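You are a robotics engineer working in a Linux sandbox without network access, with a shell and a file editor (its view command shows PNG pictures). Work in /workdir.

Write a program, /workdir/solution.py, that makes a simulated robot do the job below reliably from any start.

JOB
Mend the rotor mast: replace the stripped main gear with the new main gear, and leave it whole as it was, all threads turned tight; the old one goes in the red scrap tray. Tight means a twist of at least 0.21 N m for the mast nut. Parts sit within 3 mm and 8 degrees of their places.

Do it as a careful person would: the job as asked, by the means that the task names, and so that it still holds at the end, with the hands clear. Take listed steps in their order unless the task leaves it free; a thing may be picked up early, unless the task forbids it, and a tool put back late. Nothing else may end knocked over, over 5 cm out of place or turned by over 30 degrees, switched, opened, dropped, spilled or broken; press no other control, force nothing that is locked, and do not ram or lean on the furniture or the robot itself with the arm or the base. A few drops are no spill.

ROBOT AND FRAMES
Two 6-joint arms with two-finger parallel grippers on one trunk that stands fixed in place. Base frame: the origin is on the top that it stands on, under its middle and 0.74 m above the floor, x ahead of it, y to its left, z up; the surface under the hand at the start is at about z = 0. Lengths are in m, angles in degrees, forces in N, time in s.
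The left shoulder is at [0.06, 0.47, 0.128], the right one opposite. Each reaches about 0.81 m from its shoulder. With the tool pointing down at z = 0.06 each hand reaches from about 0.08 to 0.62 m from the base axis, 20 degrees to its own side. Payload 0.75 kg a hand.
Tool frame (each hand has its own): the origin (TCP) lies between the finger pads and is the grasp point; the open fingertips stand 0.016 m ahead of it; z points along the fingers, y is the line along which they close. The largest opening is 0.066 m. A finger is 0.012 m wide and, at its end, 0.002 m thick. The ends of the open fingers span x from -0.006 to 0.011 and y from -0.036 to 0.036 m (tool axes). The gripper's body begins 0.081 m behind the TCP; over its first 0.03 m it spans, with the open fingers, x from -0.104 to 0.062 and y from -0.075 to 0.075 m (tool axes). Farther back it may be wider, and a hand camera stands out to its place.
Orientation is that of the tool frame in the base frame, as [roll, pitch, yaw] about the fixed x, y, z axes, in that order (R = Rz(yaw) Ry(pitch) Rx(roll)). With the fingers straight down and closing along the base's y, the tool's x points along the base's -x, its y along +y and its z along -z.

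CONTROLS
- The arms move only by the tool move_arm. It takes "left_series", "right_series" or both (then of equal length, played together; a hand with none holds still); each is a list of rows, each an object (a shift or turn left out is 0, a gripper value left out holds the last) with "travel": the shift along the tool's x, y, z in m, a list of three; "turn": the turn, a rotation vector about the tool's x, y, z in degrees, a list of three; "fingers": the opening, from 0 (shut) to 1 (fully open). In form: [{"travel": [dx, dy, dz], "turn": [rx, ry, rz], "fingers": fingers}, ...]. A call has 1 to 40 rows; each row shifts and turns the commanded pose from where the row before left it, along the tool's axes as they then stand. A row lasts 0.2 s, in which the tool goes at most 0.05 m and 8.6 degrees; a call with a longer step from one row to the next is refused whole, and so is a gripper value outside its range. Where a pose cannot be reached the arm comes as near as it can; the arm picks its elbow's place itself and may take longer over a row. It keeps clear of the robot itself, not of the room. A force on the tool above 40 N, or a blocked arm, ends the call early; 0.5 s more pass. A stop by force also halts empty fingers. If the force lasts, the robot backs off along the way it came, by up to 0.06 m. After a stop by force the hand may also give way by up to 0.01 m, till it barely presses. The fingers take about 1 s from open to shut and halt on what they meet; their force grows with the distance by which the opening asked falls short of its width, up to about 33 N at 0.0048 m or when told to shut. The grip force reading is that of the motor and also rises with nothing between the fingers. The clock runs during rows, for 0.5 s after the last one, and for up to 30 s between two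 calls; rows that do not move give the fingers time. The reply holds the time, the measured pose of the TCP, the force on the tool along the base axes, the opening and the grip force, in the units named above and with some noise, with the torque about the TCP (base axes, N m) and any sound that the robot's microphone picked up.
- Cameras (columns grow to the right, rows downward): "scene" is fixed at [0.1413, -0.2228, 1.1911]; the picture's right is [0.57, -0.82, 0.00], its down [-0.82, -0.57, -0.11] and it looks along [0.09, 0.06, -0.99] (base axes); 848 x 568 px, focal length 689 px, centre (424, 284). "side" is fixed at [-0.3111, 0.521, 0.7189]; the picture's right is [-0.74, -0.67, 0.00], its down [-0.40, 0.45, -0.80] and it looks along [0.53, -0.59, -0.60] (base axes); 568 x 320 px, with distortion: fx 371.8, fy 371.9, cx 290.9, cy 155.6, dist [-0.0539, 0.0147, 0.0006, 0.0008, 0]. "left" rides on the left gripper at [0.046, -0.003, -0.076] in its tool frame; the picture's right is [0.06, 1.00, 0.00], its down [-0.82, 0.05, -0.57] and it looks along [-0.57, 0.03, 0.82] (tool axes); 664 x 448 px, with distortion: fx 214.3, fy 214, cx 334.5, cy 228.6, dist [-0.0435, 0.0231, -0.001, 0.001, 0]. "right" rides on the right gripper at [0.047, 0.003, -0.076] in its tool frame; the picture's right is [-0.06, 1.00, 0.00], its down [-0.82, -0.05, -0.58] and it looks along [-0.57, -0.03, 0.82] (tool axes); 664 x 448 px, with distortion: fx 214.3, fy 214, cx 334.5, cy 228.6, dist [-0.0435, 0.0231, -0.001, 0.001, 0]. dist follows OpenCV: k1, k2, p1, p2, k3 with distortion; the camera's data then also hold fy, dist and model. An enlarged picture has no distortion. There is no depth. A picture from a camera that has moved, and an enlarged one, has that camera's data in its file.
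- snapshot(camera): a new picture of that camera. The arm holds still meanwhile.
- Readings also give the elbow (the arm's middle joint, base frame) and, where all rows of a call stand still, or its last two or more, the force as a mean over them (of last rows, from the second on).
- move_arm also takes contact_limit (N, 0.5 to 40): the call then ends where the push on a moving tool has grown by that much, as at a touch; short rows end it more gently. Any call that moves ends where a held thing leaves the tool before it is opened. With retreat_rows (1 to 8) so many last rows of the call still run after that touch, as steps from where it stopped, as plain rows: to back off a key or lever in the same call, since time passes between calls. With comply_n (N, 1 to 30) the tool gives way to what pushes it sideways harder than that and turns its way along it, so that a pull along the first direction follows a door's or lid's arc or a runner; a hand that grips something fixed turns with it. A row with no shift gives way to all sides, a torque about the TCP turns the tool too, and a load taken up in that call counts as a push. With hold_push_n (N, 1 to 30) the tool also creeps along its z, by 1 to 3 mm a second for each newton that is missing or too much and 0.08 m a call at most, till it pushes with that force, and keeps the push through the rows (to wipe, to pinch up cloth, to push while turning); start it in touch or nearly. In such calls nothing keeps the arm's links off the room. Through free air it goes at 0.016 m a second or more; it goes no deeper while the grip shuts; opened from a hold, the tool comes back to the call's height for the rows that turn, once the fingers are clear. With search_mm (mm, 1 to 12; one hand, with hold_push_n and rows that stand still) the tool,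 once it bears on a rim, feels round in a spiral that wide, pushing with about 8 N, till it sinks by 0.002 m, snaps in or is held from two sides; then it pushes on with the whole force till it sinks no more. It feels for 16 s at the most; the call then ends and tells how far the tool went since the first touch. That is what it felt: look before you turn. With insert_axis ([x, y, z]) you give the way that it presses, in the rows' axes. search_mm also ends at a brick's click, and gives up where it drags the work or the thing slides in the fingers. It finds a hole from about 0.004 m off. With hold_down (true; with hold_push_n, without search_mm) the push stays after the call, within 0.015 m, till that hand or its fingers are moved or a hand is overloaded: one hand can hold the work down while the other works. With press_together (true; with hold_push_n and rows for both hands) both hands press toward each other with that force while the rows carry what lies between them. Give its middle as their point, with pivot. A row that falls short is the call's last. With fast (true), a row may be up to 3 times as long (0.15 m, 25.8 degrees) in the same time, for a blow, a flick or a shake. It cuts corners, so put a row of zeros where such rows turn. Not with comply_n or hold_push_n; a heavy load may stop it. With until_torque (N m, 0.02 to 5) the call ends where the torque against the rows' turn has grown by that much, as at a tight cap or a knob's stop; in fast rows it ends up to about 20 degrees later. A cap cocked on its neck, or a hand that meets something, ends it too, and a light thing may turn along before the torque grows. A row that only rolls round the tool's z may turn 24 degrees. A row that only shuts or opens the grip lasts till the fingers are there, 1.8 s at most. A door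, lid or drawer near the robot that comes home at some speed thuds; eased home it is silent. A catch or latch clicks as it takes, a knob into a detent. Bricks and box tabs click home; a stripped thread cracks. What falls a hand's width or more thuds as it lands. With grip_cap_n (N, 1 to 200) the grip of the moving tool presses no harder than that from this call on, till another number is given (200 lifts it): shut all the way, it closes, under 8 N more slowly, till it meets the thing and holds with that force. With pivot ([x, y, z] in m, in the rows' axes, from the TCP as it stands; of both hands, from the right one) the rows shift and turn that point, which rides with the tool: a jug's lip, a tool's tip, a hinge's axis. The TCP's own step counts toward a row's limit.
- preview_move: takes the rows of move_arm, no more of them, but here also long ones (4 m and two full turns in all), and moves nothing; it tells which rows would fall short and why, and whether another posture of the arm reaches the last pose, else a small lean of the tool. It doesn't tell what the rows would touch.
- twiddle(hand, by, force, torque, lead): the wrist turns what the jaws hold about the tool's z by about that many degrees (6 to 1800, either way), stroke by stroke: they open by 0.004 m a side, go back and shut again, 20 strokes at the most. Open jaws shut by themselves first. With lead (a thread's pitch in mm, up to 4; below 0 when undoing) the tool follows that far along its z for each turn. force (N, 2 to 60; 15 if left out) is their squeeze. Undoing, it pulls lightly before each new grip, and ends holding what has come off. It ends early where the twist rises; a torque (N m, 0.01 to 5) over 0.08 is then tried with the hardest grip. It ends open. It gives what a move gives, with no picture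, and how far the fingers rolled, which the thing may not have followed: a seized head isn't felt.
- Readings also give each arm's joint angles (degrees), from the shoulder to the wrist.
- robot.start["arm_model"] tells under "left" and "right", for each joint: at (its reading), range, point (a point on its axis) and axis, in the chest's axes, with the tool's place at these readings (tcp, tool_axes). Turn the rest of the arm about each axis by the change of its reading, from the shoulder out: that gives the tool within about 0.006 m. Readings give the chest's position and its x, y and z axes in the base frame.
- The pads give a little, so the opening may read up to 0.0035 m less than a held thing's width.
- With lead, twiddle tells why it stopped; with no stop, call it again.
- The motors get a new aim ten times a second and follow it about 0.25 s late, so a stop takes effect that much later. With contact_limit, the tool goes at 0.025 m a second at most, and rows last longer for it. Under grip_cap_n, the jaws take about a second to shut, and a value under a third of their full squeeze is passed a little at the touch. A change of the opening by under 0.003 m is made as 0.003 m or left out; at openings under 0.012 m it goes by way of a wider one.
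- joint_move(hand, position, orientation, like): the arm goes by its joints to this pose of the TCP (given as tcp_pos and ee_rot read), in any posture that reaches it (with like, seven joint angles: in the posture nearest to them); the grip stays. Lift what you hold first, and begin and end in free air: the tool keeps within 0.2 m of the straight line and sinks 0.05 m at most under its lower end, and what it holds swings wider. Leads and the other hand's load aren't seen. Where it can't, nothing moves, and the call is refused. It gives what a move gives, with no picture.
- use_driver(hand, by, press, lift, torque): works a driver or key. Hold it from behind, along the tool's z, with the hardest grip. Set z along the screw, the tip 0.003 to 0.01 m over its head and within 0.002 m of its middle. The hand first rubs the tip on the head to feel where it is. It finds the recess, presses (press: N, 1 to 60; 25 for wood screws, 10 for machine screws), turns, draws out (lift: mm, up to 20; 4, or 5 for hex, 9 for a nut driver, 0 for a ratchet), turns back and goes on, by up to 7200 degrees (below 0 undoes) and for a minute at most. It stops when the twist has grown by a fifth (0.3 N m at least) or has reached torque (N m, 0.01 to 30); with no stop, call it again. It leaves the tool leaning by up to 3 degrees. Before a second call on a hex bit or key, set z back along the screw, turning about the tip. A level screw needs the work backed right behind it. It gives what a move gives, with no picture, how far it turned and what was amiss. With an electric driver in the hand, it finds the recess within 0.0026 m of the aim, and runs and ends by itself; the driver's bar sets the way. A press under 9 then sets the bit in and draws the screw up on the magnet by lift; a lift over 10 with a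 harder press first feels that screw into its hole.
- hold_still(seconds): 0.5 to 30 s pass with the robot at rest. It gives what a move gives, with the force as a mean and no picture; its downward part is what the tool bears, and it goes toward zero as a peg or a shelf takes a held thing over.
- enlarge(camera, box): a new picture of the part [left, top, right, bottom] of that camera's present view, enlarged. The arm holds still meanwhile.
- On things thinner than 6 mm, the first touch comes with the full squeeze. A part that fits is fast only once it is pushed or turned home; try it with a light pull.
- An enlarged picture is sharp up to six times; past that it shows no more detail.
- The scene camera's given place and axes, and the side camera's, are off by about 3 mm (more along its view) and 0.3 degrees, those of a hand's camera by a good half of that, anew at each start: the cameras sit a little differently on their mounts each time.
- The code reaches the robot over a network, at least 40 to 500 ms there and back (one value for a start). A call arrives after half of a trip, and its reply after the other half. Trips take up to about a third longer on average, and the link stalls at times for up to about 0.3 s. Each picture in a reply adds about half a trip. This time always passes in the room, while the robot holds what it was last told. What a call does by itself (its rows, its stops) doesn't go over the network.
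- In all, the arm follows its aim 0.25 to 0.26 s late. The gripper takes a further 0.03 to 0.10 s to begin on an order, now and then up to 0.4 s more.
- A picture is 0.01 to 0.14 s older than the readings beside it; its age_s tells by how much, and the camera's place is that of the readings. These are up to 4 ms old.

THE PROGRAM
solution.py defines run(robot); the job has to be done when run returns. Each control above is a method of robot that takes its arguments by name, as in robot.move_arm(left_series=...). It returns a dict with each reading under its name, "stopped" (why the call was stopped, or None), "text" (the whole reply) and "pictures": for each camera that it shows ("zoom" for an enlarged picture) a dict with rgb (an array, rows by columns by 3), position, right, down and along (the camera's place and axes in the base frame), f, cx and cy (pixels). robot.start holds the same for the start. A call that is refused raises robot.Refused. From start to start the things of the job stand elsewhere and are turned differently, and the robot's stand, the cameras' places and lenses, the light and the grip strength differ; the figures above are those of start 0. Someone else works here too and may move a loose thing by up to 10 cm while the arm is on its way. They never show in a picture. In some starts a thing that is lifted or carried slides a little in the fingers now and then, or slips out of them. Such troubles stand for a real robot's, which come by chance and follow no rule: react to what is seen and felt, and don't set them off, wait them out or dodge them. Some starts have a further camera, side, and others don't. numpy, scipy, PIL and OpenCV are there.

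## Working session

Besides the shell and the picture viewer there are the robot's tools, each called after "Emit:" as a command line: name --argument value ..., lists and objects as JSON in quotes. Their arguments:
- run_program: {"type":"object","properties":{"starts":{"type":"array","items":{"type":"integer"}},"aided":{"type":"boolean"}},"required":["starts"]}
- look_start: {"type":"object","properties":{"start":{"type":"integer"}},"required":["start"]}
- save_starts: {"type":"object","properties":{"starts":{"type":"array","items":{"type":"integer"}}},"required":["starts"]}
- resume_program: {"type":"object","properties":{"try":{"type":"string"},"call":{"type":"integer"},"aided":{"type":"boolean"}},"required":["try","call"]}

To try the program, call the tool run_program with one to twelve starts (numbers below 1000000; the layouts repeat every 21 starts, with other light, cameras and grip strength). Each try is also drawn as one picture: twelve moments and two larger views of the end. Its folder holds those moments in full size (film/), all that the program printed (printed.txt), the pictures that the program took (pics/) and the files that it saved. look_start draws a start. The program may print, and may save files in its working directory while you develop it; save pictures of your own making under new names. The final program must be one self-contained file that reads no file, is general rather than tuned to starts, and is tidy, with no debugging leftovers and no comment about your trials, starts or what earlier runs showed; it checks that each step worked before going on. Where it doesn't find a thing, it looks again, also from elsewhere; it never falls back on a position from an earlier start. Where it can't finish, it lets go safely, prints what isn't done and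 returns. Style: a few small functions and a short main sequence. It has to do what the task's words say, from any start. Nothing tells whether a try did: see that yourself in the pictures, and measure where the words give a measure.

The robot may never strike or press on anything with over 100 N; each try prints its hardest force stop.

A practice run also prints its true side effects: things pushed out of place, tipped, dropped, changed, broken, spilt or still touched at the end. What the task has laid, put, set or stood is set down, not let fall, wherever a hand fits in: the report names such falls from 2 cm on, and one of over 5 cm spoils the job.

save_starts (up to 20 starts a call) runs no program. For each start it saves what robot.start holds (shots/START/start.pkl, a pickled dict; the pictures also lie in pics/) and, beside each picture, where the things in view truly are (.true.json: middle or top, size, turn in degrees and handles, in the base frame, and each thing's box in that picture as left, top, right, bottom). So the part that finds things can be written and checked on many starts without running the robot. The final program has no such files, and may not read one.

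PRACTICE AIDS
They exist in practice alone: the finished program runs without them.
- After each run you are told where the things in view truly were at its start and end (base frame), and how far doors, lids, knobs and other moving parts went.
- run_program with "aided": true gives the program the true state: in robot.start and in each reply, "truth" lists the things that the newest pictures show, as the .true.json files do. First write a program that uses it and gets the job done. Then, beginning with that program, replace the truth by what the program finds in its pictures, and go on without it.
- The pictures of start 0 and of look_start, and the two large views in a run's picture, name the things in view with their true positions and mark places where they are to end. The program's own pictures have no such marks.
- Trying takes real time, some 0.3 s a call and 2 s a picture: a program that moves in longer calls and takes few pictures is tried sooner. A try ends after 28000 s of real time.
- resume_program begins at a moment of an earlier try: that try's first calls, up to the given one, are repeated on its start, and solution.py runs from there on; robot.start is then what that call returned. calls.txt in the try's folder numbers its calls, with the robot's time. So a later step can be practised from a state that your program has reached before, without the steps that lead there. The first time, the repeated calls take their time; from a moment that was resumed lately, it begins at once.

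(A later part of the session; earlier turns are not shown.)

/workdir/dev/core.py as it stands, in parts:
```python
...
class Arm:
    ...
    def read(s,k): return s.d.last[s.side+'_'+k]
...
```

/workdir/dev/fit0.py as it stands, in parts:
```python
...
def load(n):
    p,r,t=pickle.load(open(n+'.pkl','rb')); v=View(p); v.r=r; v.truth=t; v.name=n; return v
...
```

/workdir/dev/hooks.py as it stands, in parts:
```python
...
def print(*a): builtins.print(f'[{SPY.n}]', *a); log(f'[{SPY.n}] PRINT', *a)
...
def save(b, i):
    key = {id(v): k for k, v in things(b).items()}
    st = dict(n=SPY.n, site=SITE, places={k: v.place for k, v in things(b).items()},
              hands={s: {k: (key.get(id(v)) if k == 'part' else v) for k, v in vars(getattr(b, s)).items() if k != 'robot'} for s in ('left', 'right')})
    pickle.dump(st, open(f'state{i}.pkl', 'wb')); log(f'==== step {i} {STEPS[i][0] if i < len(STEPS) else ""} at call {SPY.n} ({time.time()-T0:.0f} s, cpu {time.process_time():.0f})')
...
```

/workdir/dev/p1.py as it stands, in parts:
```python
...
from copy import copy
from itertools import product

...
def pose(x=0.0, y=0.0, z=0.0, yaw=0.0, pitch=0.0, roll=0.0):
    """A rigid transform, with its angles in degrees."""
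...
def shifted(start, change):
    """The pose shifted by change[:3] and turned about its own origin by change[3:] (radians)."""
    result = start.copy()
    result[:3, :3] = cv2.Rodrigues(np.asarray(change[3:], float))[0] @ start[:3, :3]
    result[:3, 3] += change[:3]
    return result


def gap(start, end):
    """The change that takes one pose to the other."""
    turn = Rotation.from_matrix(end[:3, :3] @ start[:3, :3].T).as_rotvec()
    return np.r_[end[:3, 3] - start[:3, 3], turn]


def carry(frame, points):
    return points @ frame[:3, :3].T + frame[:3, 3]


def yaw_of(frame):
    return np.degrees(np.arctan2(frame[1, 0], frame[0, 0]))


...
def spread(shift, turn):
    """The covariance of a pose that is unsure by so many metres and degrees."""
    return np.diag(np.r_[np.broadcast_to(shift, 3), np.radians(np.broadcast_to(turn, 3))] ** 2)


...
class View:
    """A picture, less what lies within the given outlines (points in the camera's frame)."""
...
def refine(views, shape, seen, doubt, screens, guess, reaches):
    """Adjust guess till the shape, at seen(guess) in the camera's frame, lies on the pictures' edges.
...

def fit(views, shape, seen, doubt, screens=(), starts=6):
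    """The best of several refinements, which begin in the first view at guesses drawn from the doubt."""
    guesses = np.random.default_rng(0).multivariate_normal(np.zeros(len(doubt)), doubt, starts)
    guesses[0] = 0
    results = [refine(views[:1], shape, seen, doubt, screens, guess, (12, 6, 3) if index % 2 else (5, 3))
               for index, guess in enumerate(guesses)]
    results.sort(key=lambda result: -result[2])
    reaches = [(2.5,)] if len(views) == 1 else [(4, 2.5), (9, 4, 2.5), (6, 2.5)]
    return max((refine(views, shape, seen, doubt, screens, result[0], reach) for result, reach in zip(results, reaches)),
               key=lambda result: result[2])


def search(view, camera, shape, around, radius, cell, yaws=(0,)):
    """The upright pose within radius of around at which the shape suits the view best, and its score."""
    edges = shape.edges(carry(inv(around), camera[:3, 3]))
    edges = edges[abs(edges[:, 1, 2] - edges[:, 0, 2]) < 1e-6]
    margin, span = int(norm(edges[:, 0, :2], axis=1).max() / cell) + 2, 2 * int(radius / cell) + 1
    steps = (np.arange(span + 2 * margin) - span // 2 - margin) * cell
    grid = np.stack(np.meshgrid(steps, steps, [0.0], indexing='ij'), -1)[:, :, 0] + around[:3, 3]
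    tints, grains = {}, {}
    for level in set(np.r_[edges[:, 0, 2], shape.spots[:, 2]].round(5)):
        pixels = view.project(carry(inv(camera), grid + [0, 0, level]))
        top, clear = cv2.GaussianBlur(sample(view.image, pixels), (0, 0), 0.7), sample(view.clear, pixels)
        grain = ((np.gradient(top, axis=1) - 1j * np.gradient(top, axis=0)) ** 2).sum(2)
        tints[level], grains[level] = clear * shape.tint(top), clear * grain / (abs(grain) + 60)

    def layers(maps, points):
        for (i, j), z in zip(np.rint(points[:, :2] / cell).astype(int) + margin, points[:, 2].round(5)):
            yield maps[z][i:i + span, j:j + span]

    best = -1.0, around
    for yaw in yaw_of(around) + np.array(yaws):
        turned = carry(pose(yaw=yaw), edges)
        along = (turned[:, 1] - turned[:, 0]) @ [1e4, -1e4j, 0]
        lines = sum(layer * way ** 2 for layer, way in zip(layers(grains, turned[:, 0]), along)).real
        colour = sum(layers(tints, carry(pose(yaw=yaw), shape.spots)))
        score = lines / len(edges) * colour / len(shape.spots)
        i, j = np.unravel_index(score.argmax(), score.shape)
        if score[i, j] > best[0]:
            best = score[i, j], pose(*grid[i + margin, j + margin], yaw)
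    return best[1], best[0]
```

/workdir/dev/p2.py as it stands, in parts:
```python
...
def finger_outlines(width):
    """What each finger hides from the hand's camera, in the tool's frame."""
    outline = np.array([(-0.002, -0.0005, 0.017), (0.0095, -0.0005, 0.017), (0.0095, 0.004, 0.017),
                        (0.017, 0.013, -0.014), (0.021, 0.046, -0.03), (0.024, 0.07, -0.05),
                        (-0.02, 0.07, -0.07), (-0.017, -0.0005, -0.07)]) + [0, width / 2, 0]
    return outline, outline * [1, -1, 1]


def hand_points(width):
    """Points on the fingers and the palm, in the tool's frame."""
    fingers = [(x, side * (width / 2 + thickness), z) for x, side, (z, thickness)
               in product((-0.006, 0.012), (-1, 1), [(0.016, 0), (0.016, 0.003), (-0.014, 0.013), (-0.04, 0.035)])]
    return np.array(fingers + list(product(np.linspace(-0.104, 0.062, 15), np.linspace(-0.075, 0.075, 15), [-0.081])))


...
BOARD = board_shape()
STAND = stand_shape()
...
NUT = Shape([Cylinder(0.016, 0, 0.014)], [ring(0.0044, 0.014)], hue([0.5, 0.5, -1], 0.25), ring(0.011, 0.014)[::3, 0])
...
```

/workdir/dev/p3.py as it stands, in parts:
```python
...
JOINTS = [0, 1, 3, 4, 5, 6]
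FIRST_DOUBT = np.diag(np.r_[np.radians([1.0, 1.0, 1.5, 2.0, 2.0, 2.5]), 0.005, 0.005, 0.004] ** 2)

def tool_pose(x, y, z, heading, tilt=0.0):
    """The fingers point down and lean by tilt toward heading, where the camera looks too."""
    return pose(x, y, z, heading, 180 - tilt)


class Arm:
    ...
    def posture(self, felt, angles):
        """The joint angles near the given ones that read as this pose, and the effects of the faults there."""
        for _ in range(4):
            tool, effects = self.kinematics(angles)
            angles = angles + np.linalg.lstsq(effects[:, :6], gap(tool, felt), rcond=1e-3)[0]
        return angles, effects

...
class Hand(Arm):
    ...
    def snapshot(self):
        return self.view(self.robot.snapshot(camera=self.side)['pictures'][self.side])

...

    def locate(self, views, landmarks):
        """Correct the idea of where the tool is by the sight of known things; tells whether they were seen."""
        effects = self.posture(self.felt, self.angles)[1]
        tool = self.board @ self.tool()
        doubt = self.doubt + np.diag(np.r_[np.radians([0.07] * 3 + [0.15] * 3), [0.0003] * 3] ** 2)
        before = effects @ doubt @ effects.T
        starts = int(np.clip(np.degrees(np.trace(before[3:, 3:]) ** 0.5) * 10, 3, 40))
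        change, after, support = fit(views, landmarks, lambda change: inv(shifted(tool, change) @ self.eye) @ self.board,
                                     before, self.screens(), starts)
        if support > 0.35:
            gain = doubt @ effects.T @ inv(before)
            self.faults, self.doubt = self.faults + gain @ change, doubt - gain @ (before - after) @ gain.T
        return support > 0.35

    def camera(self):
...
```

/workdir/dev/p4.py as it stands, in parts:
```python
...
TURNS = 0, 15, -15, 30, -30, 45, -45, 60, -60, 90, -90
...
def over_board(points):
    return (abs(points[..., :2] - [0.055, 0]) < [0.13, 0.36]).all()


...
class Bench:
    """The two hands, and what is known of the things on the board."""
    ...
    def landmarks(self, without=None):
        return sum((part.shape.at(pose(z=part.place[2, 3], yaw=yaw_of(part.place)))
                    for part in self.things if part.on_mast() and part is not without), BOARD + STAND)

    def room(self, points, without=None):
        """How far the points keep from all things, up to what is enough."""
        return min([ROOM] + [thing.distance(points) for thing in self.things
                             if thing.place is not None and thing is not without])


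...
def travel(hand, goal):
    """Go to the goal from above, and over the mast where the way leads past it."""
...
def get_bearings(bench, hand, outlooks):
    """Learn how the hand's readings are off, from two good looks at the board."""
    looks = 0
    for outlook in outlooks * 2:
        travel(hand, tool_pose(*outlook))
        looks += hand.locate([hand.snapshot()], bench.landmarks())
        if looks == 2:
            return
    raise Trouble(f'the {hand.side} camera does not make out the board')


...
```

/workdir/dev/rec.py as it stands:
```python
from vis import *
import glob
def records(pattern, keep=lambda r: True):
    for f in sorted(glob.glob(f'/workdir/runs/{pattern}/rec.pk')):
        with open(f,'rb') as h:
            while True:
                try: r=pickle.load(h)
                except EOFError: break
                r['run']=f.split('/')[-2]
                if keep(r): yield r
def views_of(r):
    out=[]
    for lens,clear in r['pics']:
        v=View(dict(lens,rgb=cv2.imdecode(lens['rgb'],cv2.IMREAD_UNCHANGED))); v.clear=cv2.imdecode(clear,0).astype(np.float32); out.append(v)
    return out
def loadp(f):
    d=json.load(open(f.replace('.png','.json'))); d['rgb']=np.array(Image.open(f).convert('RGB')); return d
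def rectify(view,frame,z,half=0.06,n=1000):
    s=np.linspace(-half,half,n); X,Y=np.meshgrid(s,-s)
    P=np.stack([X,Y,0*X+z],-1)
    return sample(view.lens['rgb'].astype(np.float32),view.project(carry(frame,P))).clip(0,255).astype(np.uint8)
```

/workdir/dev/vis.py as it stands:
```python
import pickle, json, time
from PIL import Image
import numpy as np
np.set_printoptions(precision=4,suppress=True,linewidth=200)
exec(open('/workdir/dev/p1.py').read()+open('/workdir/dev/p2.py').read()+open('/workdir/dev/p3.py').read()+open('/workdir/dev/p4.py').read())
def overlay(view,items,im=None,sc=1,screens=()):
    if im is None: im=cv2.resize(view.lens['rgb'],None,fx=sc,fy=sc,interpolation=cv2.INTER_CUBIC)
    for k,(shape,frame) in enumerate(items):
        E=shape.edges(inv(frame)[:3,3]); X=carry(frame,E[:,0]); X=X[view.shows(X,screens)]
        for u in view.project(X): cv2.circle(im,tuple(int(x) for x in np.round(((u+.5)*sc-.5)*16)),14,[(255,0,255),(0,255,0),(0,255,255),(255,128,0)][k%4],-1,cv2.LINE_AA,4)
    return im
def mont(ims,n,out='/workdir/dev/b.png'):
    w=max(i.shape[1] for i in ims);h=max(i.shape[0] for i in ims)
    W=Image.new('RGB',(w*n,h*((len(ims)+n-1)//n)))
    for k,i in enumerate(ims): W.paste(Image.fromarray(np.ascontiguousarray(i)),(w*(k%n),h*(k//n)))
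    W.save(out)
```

View /workdir/dev/b.png

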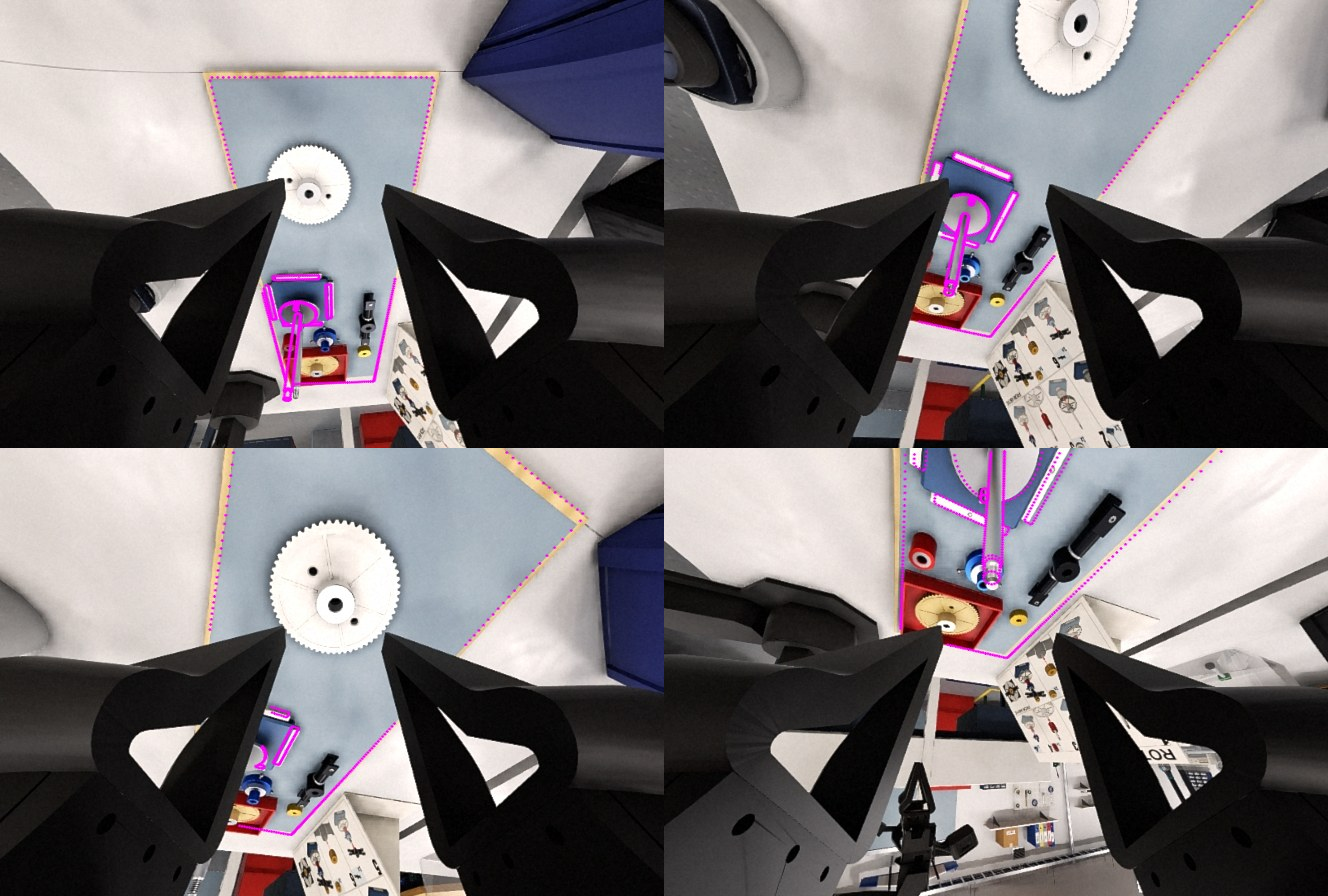

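```bash
cd /workdir/dev; cat > b1.py <<'E'
from rec import *
import re
out=[]
for R in sorted(glob.glob('/workdir/runs/02[23]_start*')):
    start=pickle.load(open(R+'/start.pk','rb'))
    class Rob: pass
    Rob.start=start
    B=Bench(Rob)
    for side,state,outlooks in(('right',1,[(0.05,-0.1,0.25,90),(0,-0.02,0.24,90)]),('left',7,[(0.05,0.3,0.22,-90),(0,0.12,0.22,-70)])):
        st=pickle.load(open(R+f'/state{state}.pkl','rb')); h=getattr(B,side); vars(h).update(st['hands'][side]); 
        for k,v in st['places'].items(): getattr(B,k).place=v
        fs=sorted(glob.glob(R+f'/pics/*_{side}.png'))[2:4]
        fin=pickle.load(open(R+'/state9.pkl','rb'))['hands'][side]['faults']
        for k,(f,o) in enumerate(zip(fs,outlooks)):
            p=loadp(f); tool=h.board@tool_pose(*o)
            ang=h.angles
            for s in np.linspace(0,1,8)[1:]: ang,eff=h.posture(shifted(h.felt,s*gap(h.felt,tool)),ang)
            if k==0: tool=shifted(tool,eff@fin)
            v=View(p,[carry(inv(h.eye),x) for x in finger_outlines(.045)]); L=B.landmarks()
            ch,_,s=fit([v],L,lambda c:inv(shifted(tool,c)@h.eye)@h.board,spread(.004,1),starts=40)
            print(R[-11:],side,k,round(s,2),(ch[:3]*1000).round(1),np.degrees(ch[3:]).round(1),flush=True)
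            out.append(dict(R=R[-11:],side=side,k=k,f=f,eye=h.eye,board=h.board,tool=shifted(tool,ch),eff=eff,s=s,stack=side=='right'))
pickle.dump(out,open('b1.pkl','wb'))
E
time python b1.py > o1.txt; awk '{print $2,$3,$4}' o1.txt | sort | awk '{k=$1" "$2; a[k]=a[k]" "$3} END{for(k in a)print k,a[k]}'; grep start16 o1.txt
```

```text
left 0  0.73 0.76 0.77 0.79 0.79 0.79 0.79 0.8 0.8 0.81 0.81 0.81 0.81 0.82 0.82 0.82 0.83 0.84 0.84 0.84 0.85 0.85 0.85 0.86
left 1  0.78 0.8 0.81 0.81 0.81 0.81 0.81 0.81 0.82 0.82 0.82 0.83 0.83 0.84 0.84 0.84 0.84 0.85 0.85 0.86 0.86 0.87 0.87 0.88
right 0  0.72 0.76 0.76 0.76 0.76 0.77 0.78 0.79 0.8 0.8 0.81 0.81 0.81 0.81 0.81 0.82 0.82 0.82 0.82 0.82 0.83 0.84 0.84 0.85
right 1  0.78 0.78 0.79 0.8 0.8 0.81 0.83 0.83 0.83 0.83 0.83 0.83 0.83 0.83 0.83 0.83 0.84 0.84 0.85 0.86 0.86 0.86 0.87 0.87
023_start16 right 0 0.83 [ 0.2 -0.7  1.2] [-0.3 -0.3 -0.1]
023_start16 right 1 0.83 [-1.3  1.4 -0.3] [-0.2 -0.3  0.1]
023_start16 left 0 0.85 [-2.7 -2.1 -1.5] [ 0.2 -0.5 -0.4]
023_start16 left 1 0.86 [-8.4  3.7  2.4] [-1.  -1.9 -0.1]
real	2m27.540s
user	2m27.121s
sys	0m0.244s
```

```bash
cd /workdir/dev; cat > b2.py <<'E'
from rec import *
import sys
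data=[d for d in pickle.load(open('b1.pkl','rb')) if d['k']==0][::2][:12]+[d for d in pickle.load(open('b1.pkl','rb')) if d['k']==0][1::2][8:20]
class Rob: pass
Rob.start=pickle.load(open('/workdir/runs/023_start16/start.pk','rb'))
LR=Bench(Rob).landmarks(); LL=BOARD+STAND
FD=np.diag(np.r_[np.radians([1,1,1,2.5,2,3]),.008,.006,.004]**2)
def hop(views,shape,seen,doubt,starts,rounds,each,scale,reaches=((5,3),(12,6,3))):
    rng=np.random.default_rng(0); res=[]; centre=np.zeros(6)
    for k in range(rounds+1):
        G=rng.multivariate_normal(centre,doubt*(scale**2 if k else 1),each if k else starts)
        if not k: G[0]=0
        res+=[refine(views,shape,seen,doubt,(),g,reaches[i%len(reaches)]) for i,g in enumerate(G)]
        centre=max(res,key=lambda r:r[2])[0]
    return refine(views,shape,seen,doubt,(),centre,(2.5,))
def seq(views,shape,seen,doubt,starts,reaches=((5,3),(12,6,3)),wide=1):
    rng=np.random.default_rng(0); best=(np.zeros(6),doubt,-1)
    for i in range(starts):
        step=rng.multivariate_normal(np.zeros(6),doubt)
        g=step*(i>0)*wide if i<starts/2 else best[0]+0.4*step
        best=max(best,refine(views,shape,seen,doubt,(),g,reaches[i%len(reaches)]),key=lambda r:r[2])
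    return refine(views,shape,seen,doubt,(),best[0],(2.5,))
V={'now':lambda v,L,s,D:fit(v,L,s,D,starts=40),'seq':lambda v,L,s,D:seq(v,L,s,D,40),
   'seq20':lambda v,L,s,D:seq(v,L,s,D,40,((20,10,5,3),(10,5,3))),'big':lambda v,L,s,D:hop(v,L,s,D,40,0,0,0,((20,10,5,3),(10,5,3))),
   'seq80':lambda v,L,s,D:seq(v,L,s,D,80),'seq80w':lambda v,L,s,D:seq(v,L,s,D,80,((20,10,5,3),(10,5,3)))}
for name in sys.argv[1:]:
    rng=np.random.default_rng(1); bad=[]; t=time.time(); n=0
    for d in data:
        v=View(loadp(d['f']),[carry(inv(d['eye']),x) for x in finger_outlines(.045)]); D=d['eff']@FD@d['eff'].T
        for rep in range(2):
            tool=shifted(d['tool'],1.2*rng.multivariate_normal(np.zeros(6),D))
            ch,_,s=V[name]([v],LR if d['stack'] else LL,lambda c:inv(shifted(tool,c)@d['eye'])@d['board'],D); n+=1
            e=gap(shifted(tool,ch),d['tool'])
            if norm(e[:3])>.004: bad.append((round(s,2),round(norm(e[:3])*1000)))
    print(name,len(bad),'/',n,bad,round((time.time()-t)/n,1),'s',flush=True)
E
(python b2.py now seq big > o1.txt & python b2.py seq20 seq80w > o2.txt; wait); cat o1.txt o2.txt
```

```text
now 14 / 48 [(np.float64(0.47), 14), (np.float64(0.46), 22), (np.float64(0.58), 8), (np.float64(0.54), 14), (np.float64(0.4), 16), (np.float64(0.41), 20), (np.float64(0.53), 5), (np.float64(0.36), 22), (np.float64(0.45), 31), (np.float64(0.53), 13), (np.float64(0.52), 16), (np.float64(0.45), 41), (np.float64(0.36), 47), (np.float64(0.43), 21)] 1.4 s
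seq 5 / 48 [(np.float64(0.3), 16), (np.float64(0.34), 21), (np.float64(0.48), 52), (np.float64(0.48), 47), (np.float64(0.37), 26)] 1.5 s
big 8 / 48 [(np.float64(0.43), 28), (np.float64(0.42), 20), (np.float64(0.48), 16), (np.float64(0.48), 12), (np.float64(0.53), 17), (np.float64(0.75), 6), (np.float64(0.42), 59), (np.float64(0.46), 29)] 2.2 s
seq20 3 / 48 [(np.float64(0.45), 42), (np.float64(0.47), 48), (np.float64(0.46), 13)] 2.2 s
seq80w 3 / 48 [(np.float64(0.49), 18), (np.float64(0.47), 44), (np.float64(0.46), 38)] 4.4 s
```

```bash
cd /workdir/dev; python - <<'E'
def sub(f,a,b):
    s=open(f).read(); assert s.count(a)==1,(f,a,s.count(a)); open(f,'w').write(s.replace(a,b))
s=open('p1.py').read(); a=s.index('def fit('); b=s.index('def search(')
open('p1.py','w').write(s[:a]+'''def fit(views, shape, seen, doubt, screens=(), starts=6):
    """The best of several refinements in the first view, then refined in all views. They begin at guesses
    that are scattered as the doubt says: about zero at first, and then about the best so far."""
    steps = np.random.default_rng(0).multivariate_normal(np.zeros(len(doubt)), doubt, starts)
    steps[0], results = 0, []
    for index, (step, reaches) in enumerate(zip(steps, cycle([(5, 3), (10, 5, 3), (20, 10, 5, 3)]))):
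        guess = step if index <= starts / 2 else results[0][0] + 0.4 * step
        results.append(refine(views[:1], shape, seen, doubt, screens, guess, reaches))
        results.sort(key=lambda result: -result[2])
    finishes = [(2.5,)] if len(views) == 1 else [(4, 2.5), (9, 4, 2.5), (6, 2.5)]
    return max((refine(views, shape, seen, doubt, screens, result[0], reaches)
                for result, reaches in zip(results, finishes)), key=lambda result: result[2])


'''+s[b:])
sub('p1.py','from itertools import product','from itertools import cycle, product')
sub('p3.py','[1.0, 1.0, 1.5, 2.0, 2.0, 2.5]), 0.005, 0.005, 0.004]','[1.0, 1.0, 1.0, 2.5, 2.0, 3.0]), 0.008, 0.006, 0.004]')
sub('p3.py','def locate(self, views, landmarks):','def locate(self, views, landmarks, least=0.35):')
sub('p3.py','** 0.5) * 10, 3, 40))','** 0.5) * 14, 3, 60))')
sub('p3.py','''        if support > 0.35:
            gain''','''        if support > least:
            gain''')
sub('p3.py','''gain.T
        return support > 0.35''','''gain.T
        return support > least''')
sub('p4.py','''    for outlook in outlooks * 2:
        travel(hand, tool_pose(*outlook))
        looks += hand.locate([hand.snapshot()], bench.landmarks())
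''','''    for least, outlook in product((0.68, 0.6), outlooks):
        travel(hand, tool_pose(*outlook))
        looks += hand.locate([hand.snapshot()], bench.landmarks(), least)
''')
sub('p2.py','[(0.016, 0), (0.016, 0.003), (-0.014, 0.013), (-0.04, 0.035)])]','FINGER)]')
sub('p2.py','''def hand_points(width):
    """Points on the fingers and the palm, in the tool's frame."""
    fingers = [(x, side * (width / 2 + thickness), z) for x, side, (z, thickness)
               in product((-0.006, 0.012), (-1, 1), FINGER)]
''','''def hand_points(width):
    """Points on the fingers and the palm, in the tool's frame."""
    profile = (0.016, 0), (0.016, 0.003), (0, 0.008), (-0.014, 0.013), (-0.027, 0.024), (-0.04, 0.035)
    fingers = [(x, side * (width / 2 + thickness), z)
               for x, side, (z, thickness) in product((-0.006, 0.012), (-1, 1), profile)]
''')
E
cat > m1.py <<'E'
from rec import *
class Rob: pass
Rob.start=pickle.load(open('/workdir/runs/023_start16/start.pk','rb'))
B=Bench(Rob); rng=np.random.default_rng(0)
homes={'block':(-.04,-.125,-90),'swashplate':(.04,-.125,-90),'head':(.13,-.07,0),'nut':(.135,-.2,0)}
B.tray.place=pose(.015,-.25,.010); B.old_gear.place=pose(.015,-.25,.014); B.new_gear.place=pose(z=.046)
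def G(part,h,tilt=0,y=0,pad=None): return part.place@tool_pose(0,y,pad or part.pad,h-yaw_of(part.place),tilt)@pose(0 if part.shape is NUT else -.003,0,-.010)
for k,(x,y,w) in homes.items(): getattr(B,k).place=pose(x,y,.010,w)
for k,(x,y,w) in homes.items():
    p=getattr(B,k); res=[]
    while len(res)<150:
        r=rng.uniform(.03,.1); a=rng.uniform(0,6.3); p.place=pose(x+r*np.cos(a),y+r*np.sin(a),.010,w+rng.uniform(-15,15))
        P=carry(p.place,p.points)
        if not over_board(p.place[:3,3]) or B.room(P,p)<.004: continue
        h=90+np.clip(yaw_of(p.place),-90,90)
        best=lambda c:max(B.room(carry(G(p,h+t,ti,yy,pad),hand_points(wd)),p) for t,ti,yy,pad,wd in c)
        W=p.width+.02
        if k=='head':
            res.append([*p.place[:2,3],best([(t,0,0,None,W) for t in(0,15,-15)]),best([(0,0,0,None,W)]+[(0,0,yy,.0135,.039) for yy in(-.062,.062)]),best([(0,0,0,None,W-.008)]+[(0,0,yy,.0135,.031) for yy in(-.062,.062)])])
        else:
            res.append([*p.place[:2,3],best([(t,0,0,None,W) for t in TURNS]),best([(t,0,0,None,W) for t in range(-90,121,15)]),best([(t,ti,0,None,W) for t in range(-90,121,15) for ti in (0,-16,16)])])
    res=np.array(res); print(k,'share with room <2mm',(res[:,2:]<.002).mean(0),'min',res[:,2:].min(0)); print((res[res[:,2]<.002]*1000).round()[:8])
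    p.place=pose(z=p.seat)
E
python m1.py
```

```text
block share with room <2mm [0.36 0.34 0.1 ] min [-0.0149 -0.0149 -0.0057]
[[  10. -156.   -2.    3.    3.]
 [   9. -155.   -2.    2.    2.]
 [  16.  -90.    2.    2.    3.]
 [  29.  -83.   -2.   -2.    7.]
 [ -72.  -55.  -15.  -15.   -4.]
 [  18.  -86.   -1.   -1.    2.]
 [ -39.  -90.    1.    1.    8.]
 [ -55.  -89.   -5.   -5.    7.]]
swashplate share with room <2mm [0. 0. 0.] min [0.008 0.008 0.008]
[]
head share with room <2mm [0.2133 0.1867 0.1933] min [-0.0232 -0.0219 -0.0219]
[[ 96. -60.   1.  -4.  -4.]
 [ 88. -58.  -7.  -7.  -7.]
 [103. -33.   2.   4.   4.]
 [ 93.   7. -10.  -5.  -5.]
 [ 89. -22. -13. -12. -12.]
 [ 92. -70.   2.   2.   2.]
 [102.  15.  -1.   8.   8.]
 [ 78. -24. -23. -22. -22.]]
nut share with room <2mm [0.0067 0.0067 0.    ] min [-0.0033 -0.0033  0.0022]
[[  53. -148.   -3.   -3.    2.]]
```

```bash
cd /workdir; python - <<'E'
from PIL import Image
import glob
a=Image.open('start0/pics/000_side.png'); b=Image.open('start0/pics/000_scene.png')
W=Image.new('RGB',(1420,800)); W.paste(a.resize((1420,800),Image.LANCZOS),(0,0)); W.save('dev/a.png')
print(sorted(glob.glob('runs/023_start28/film/*')))
E
```

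```text
['runs/023_start28/film/00_0s.png', 'runs/023_start28/film/01_33s.png', 'runs/023_start28/film/02_73s.png', 'runs/023_start28/film/03_97s.png', 'runs/023_start28/film/04_138s.png', 'runs/023_start28/film/05_193s.png', 'runs/023_start28/film/06_272s.png', 'runs/023_start28/film/07_379s.png', 'runs/023_start28/film/08_525s.png', 'runs/023_start28/film/09_615s.png', 'runs/023_start28/film/10_683s.png', 'runs/023_start28/film/11_784s.png']
```

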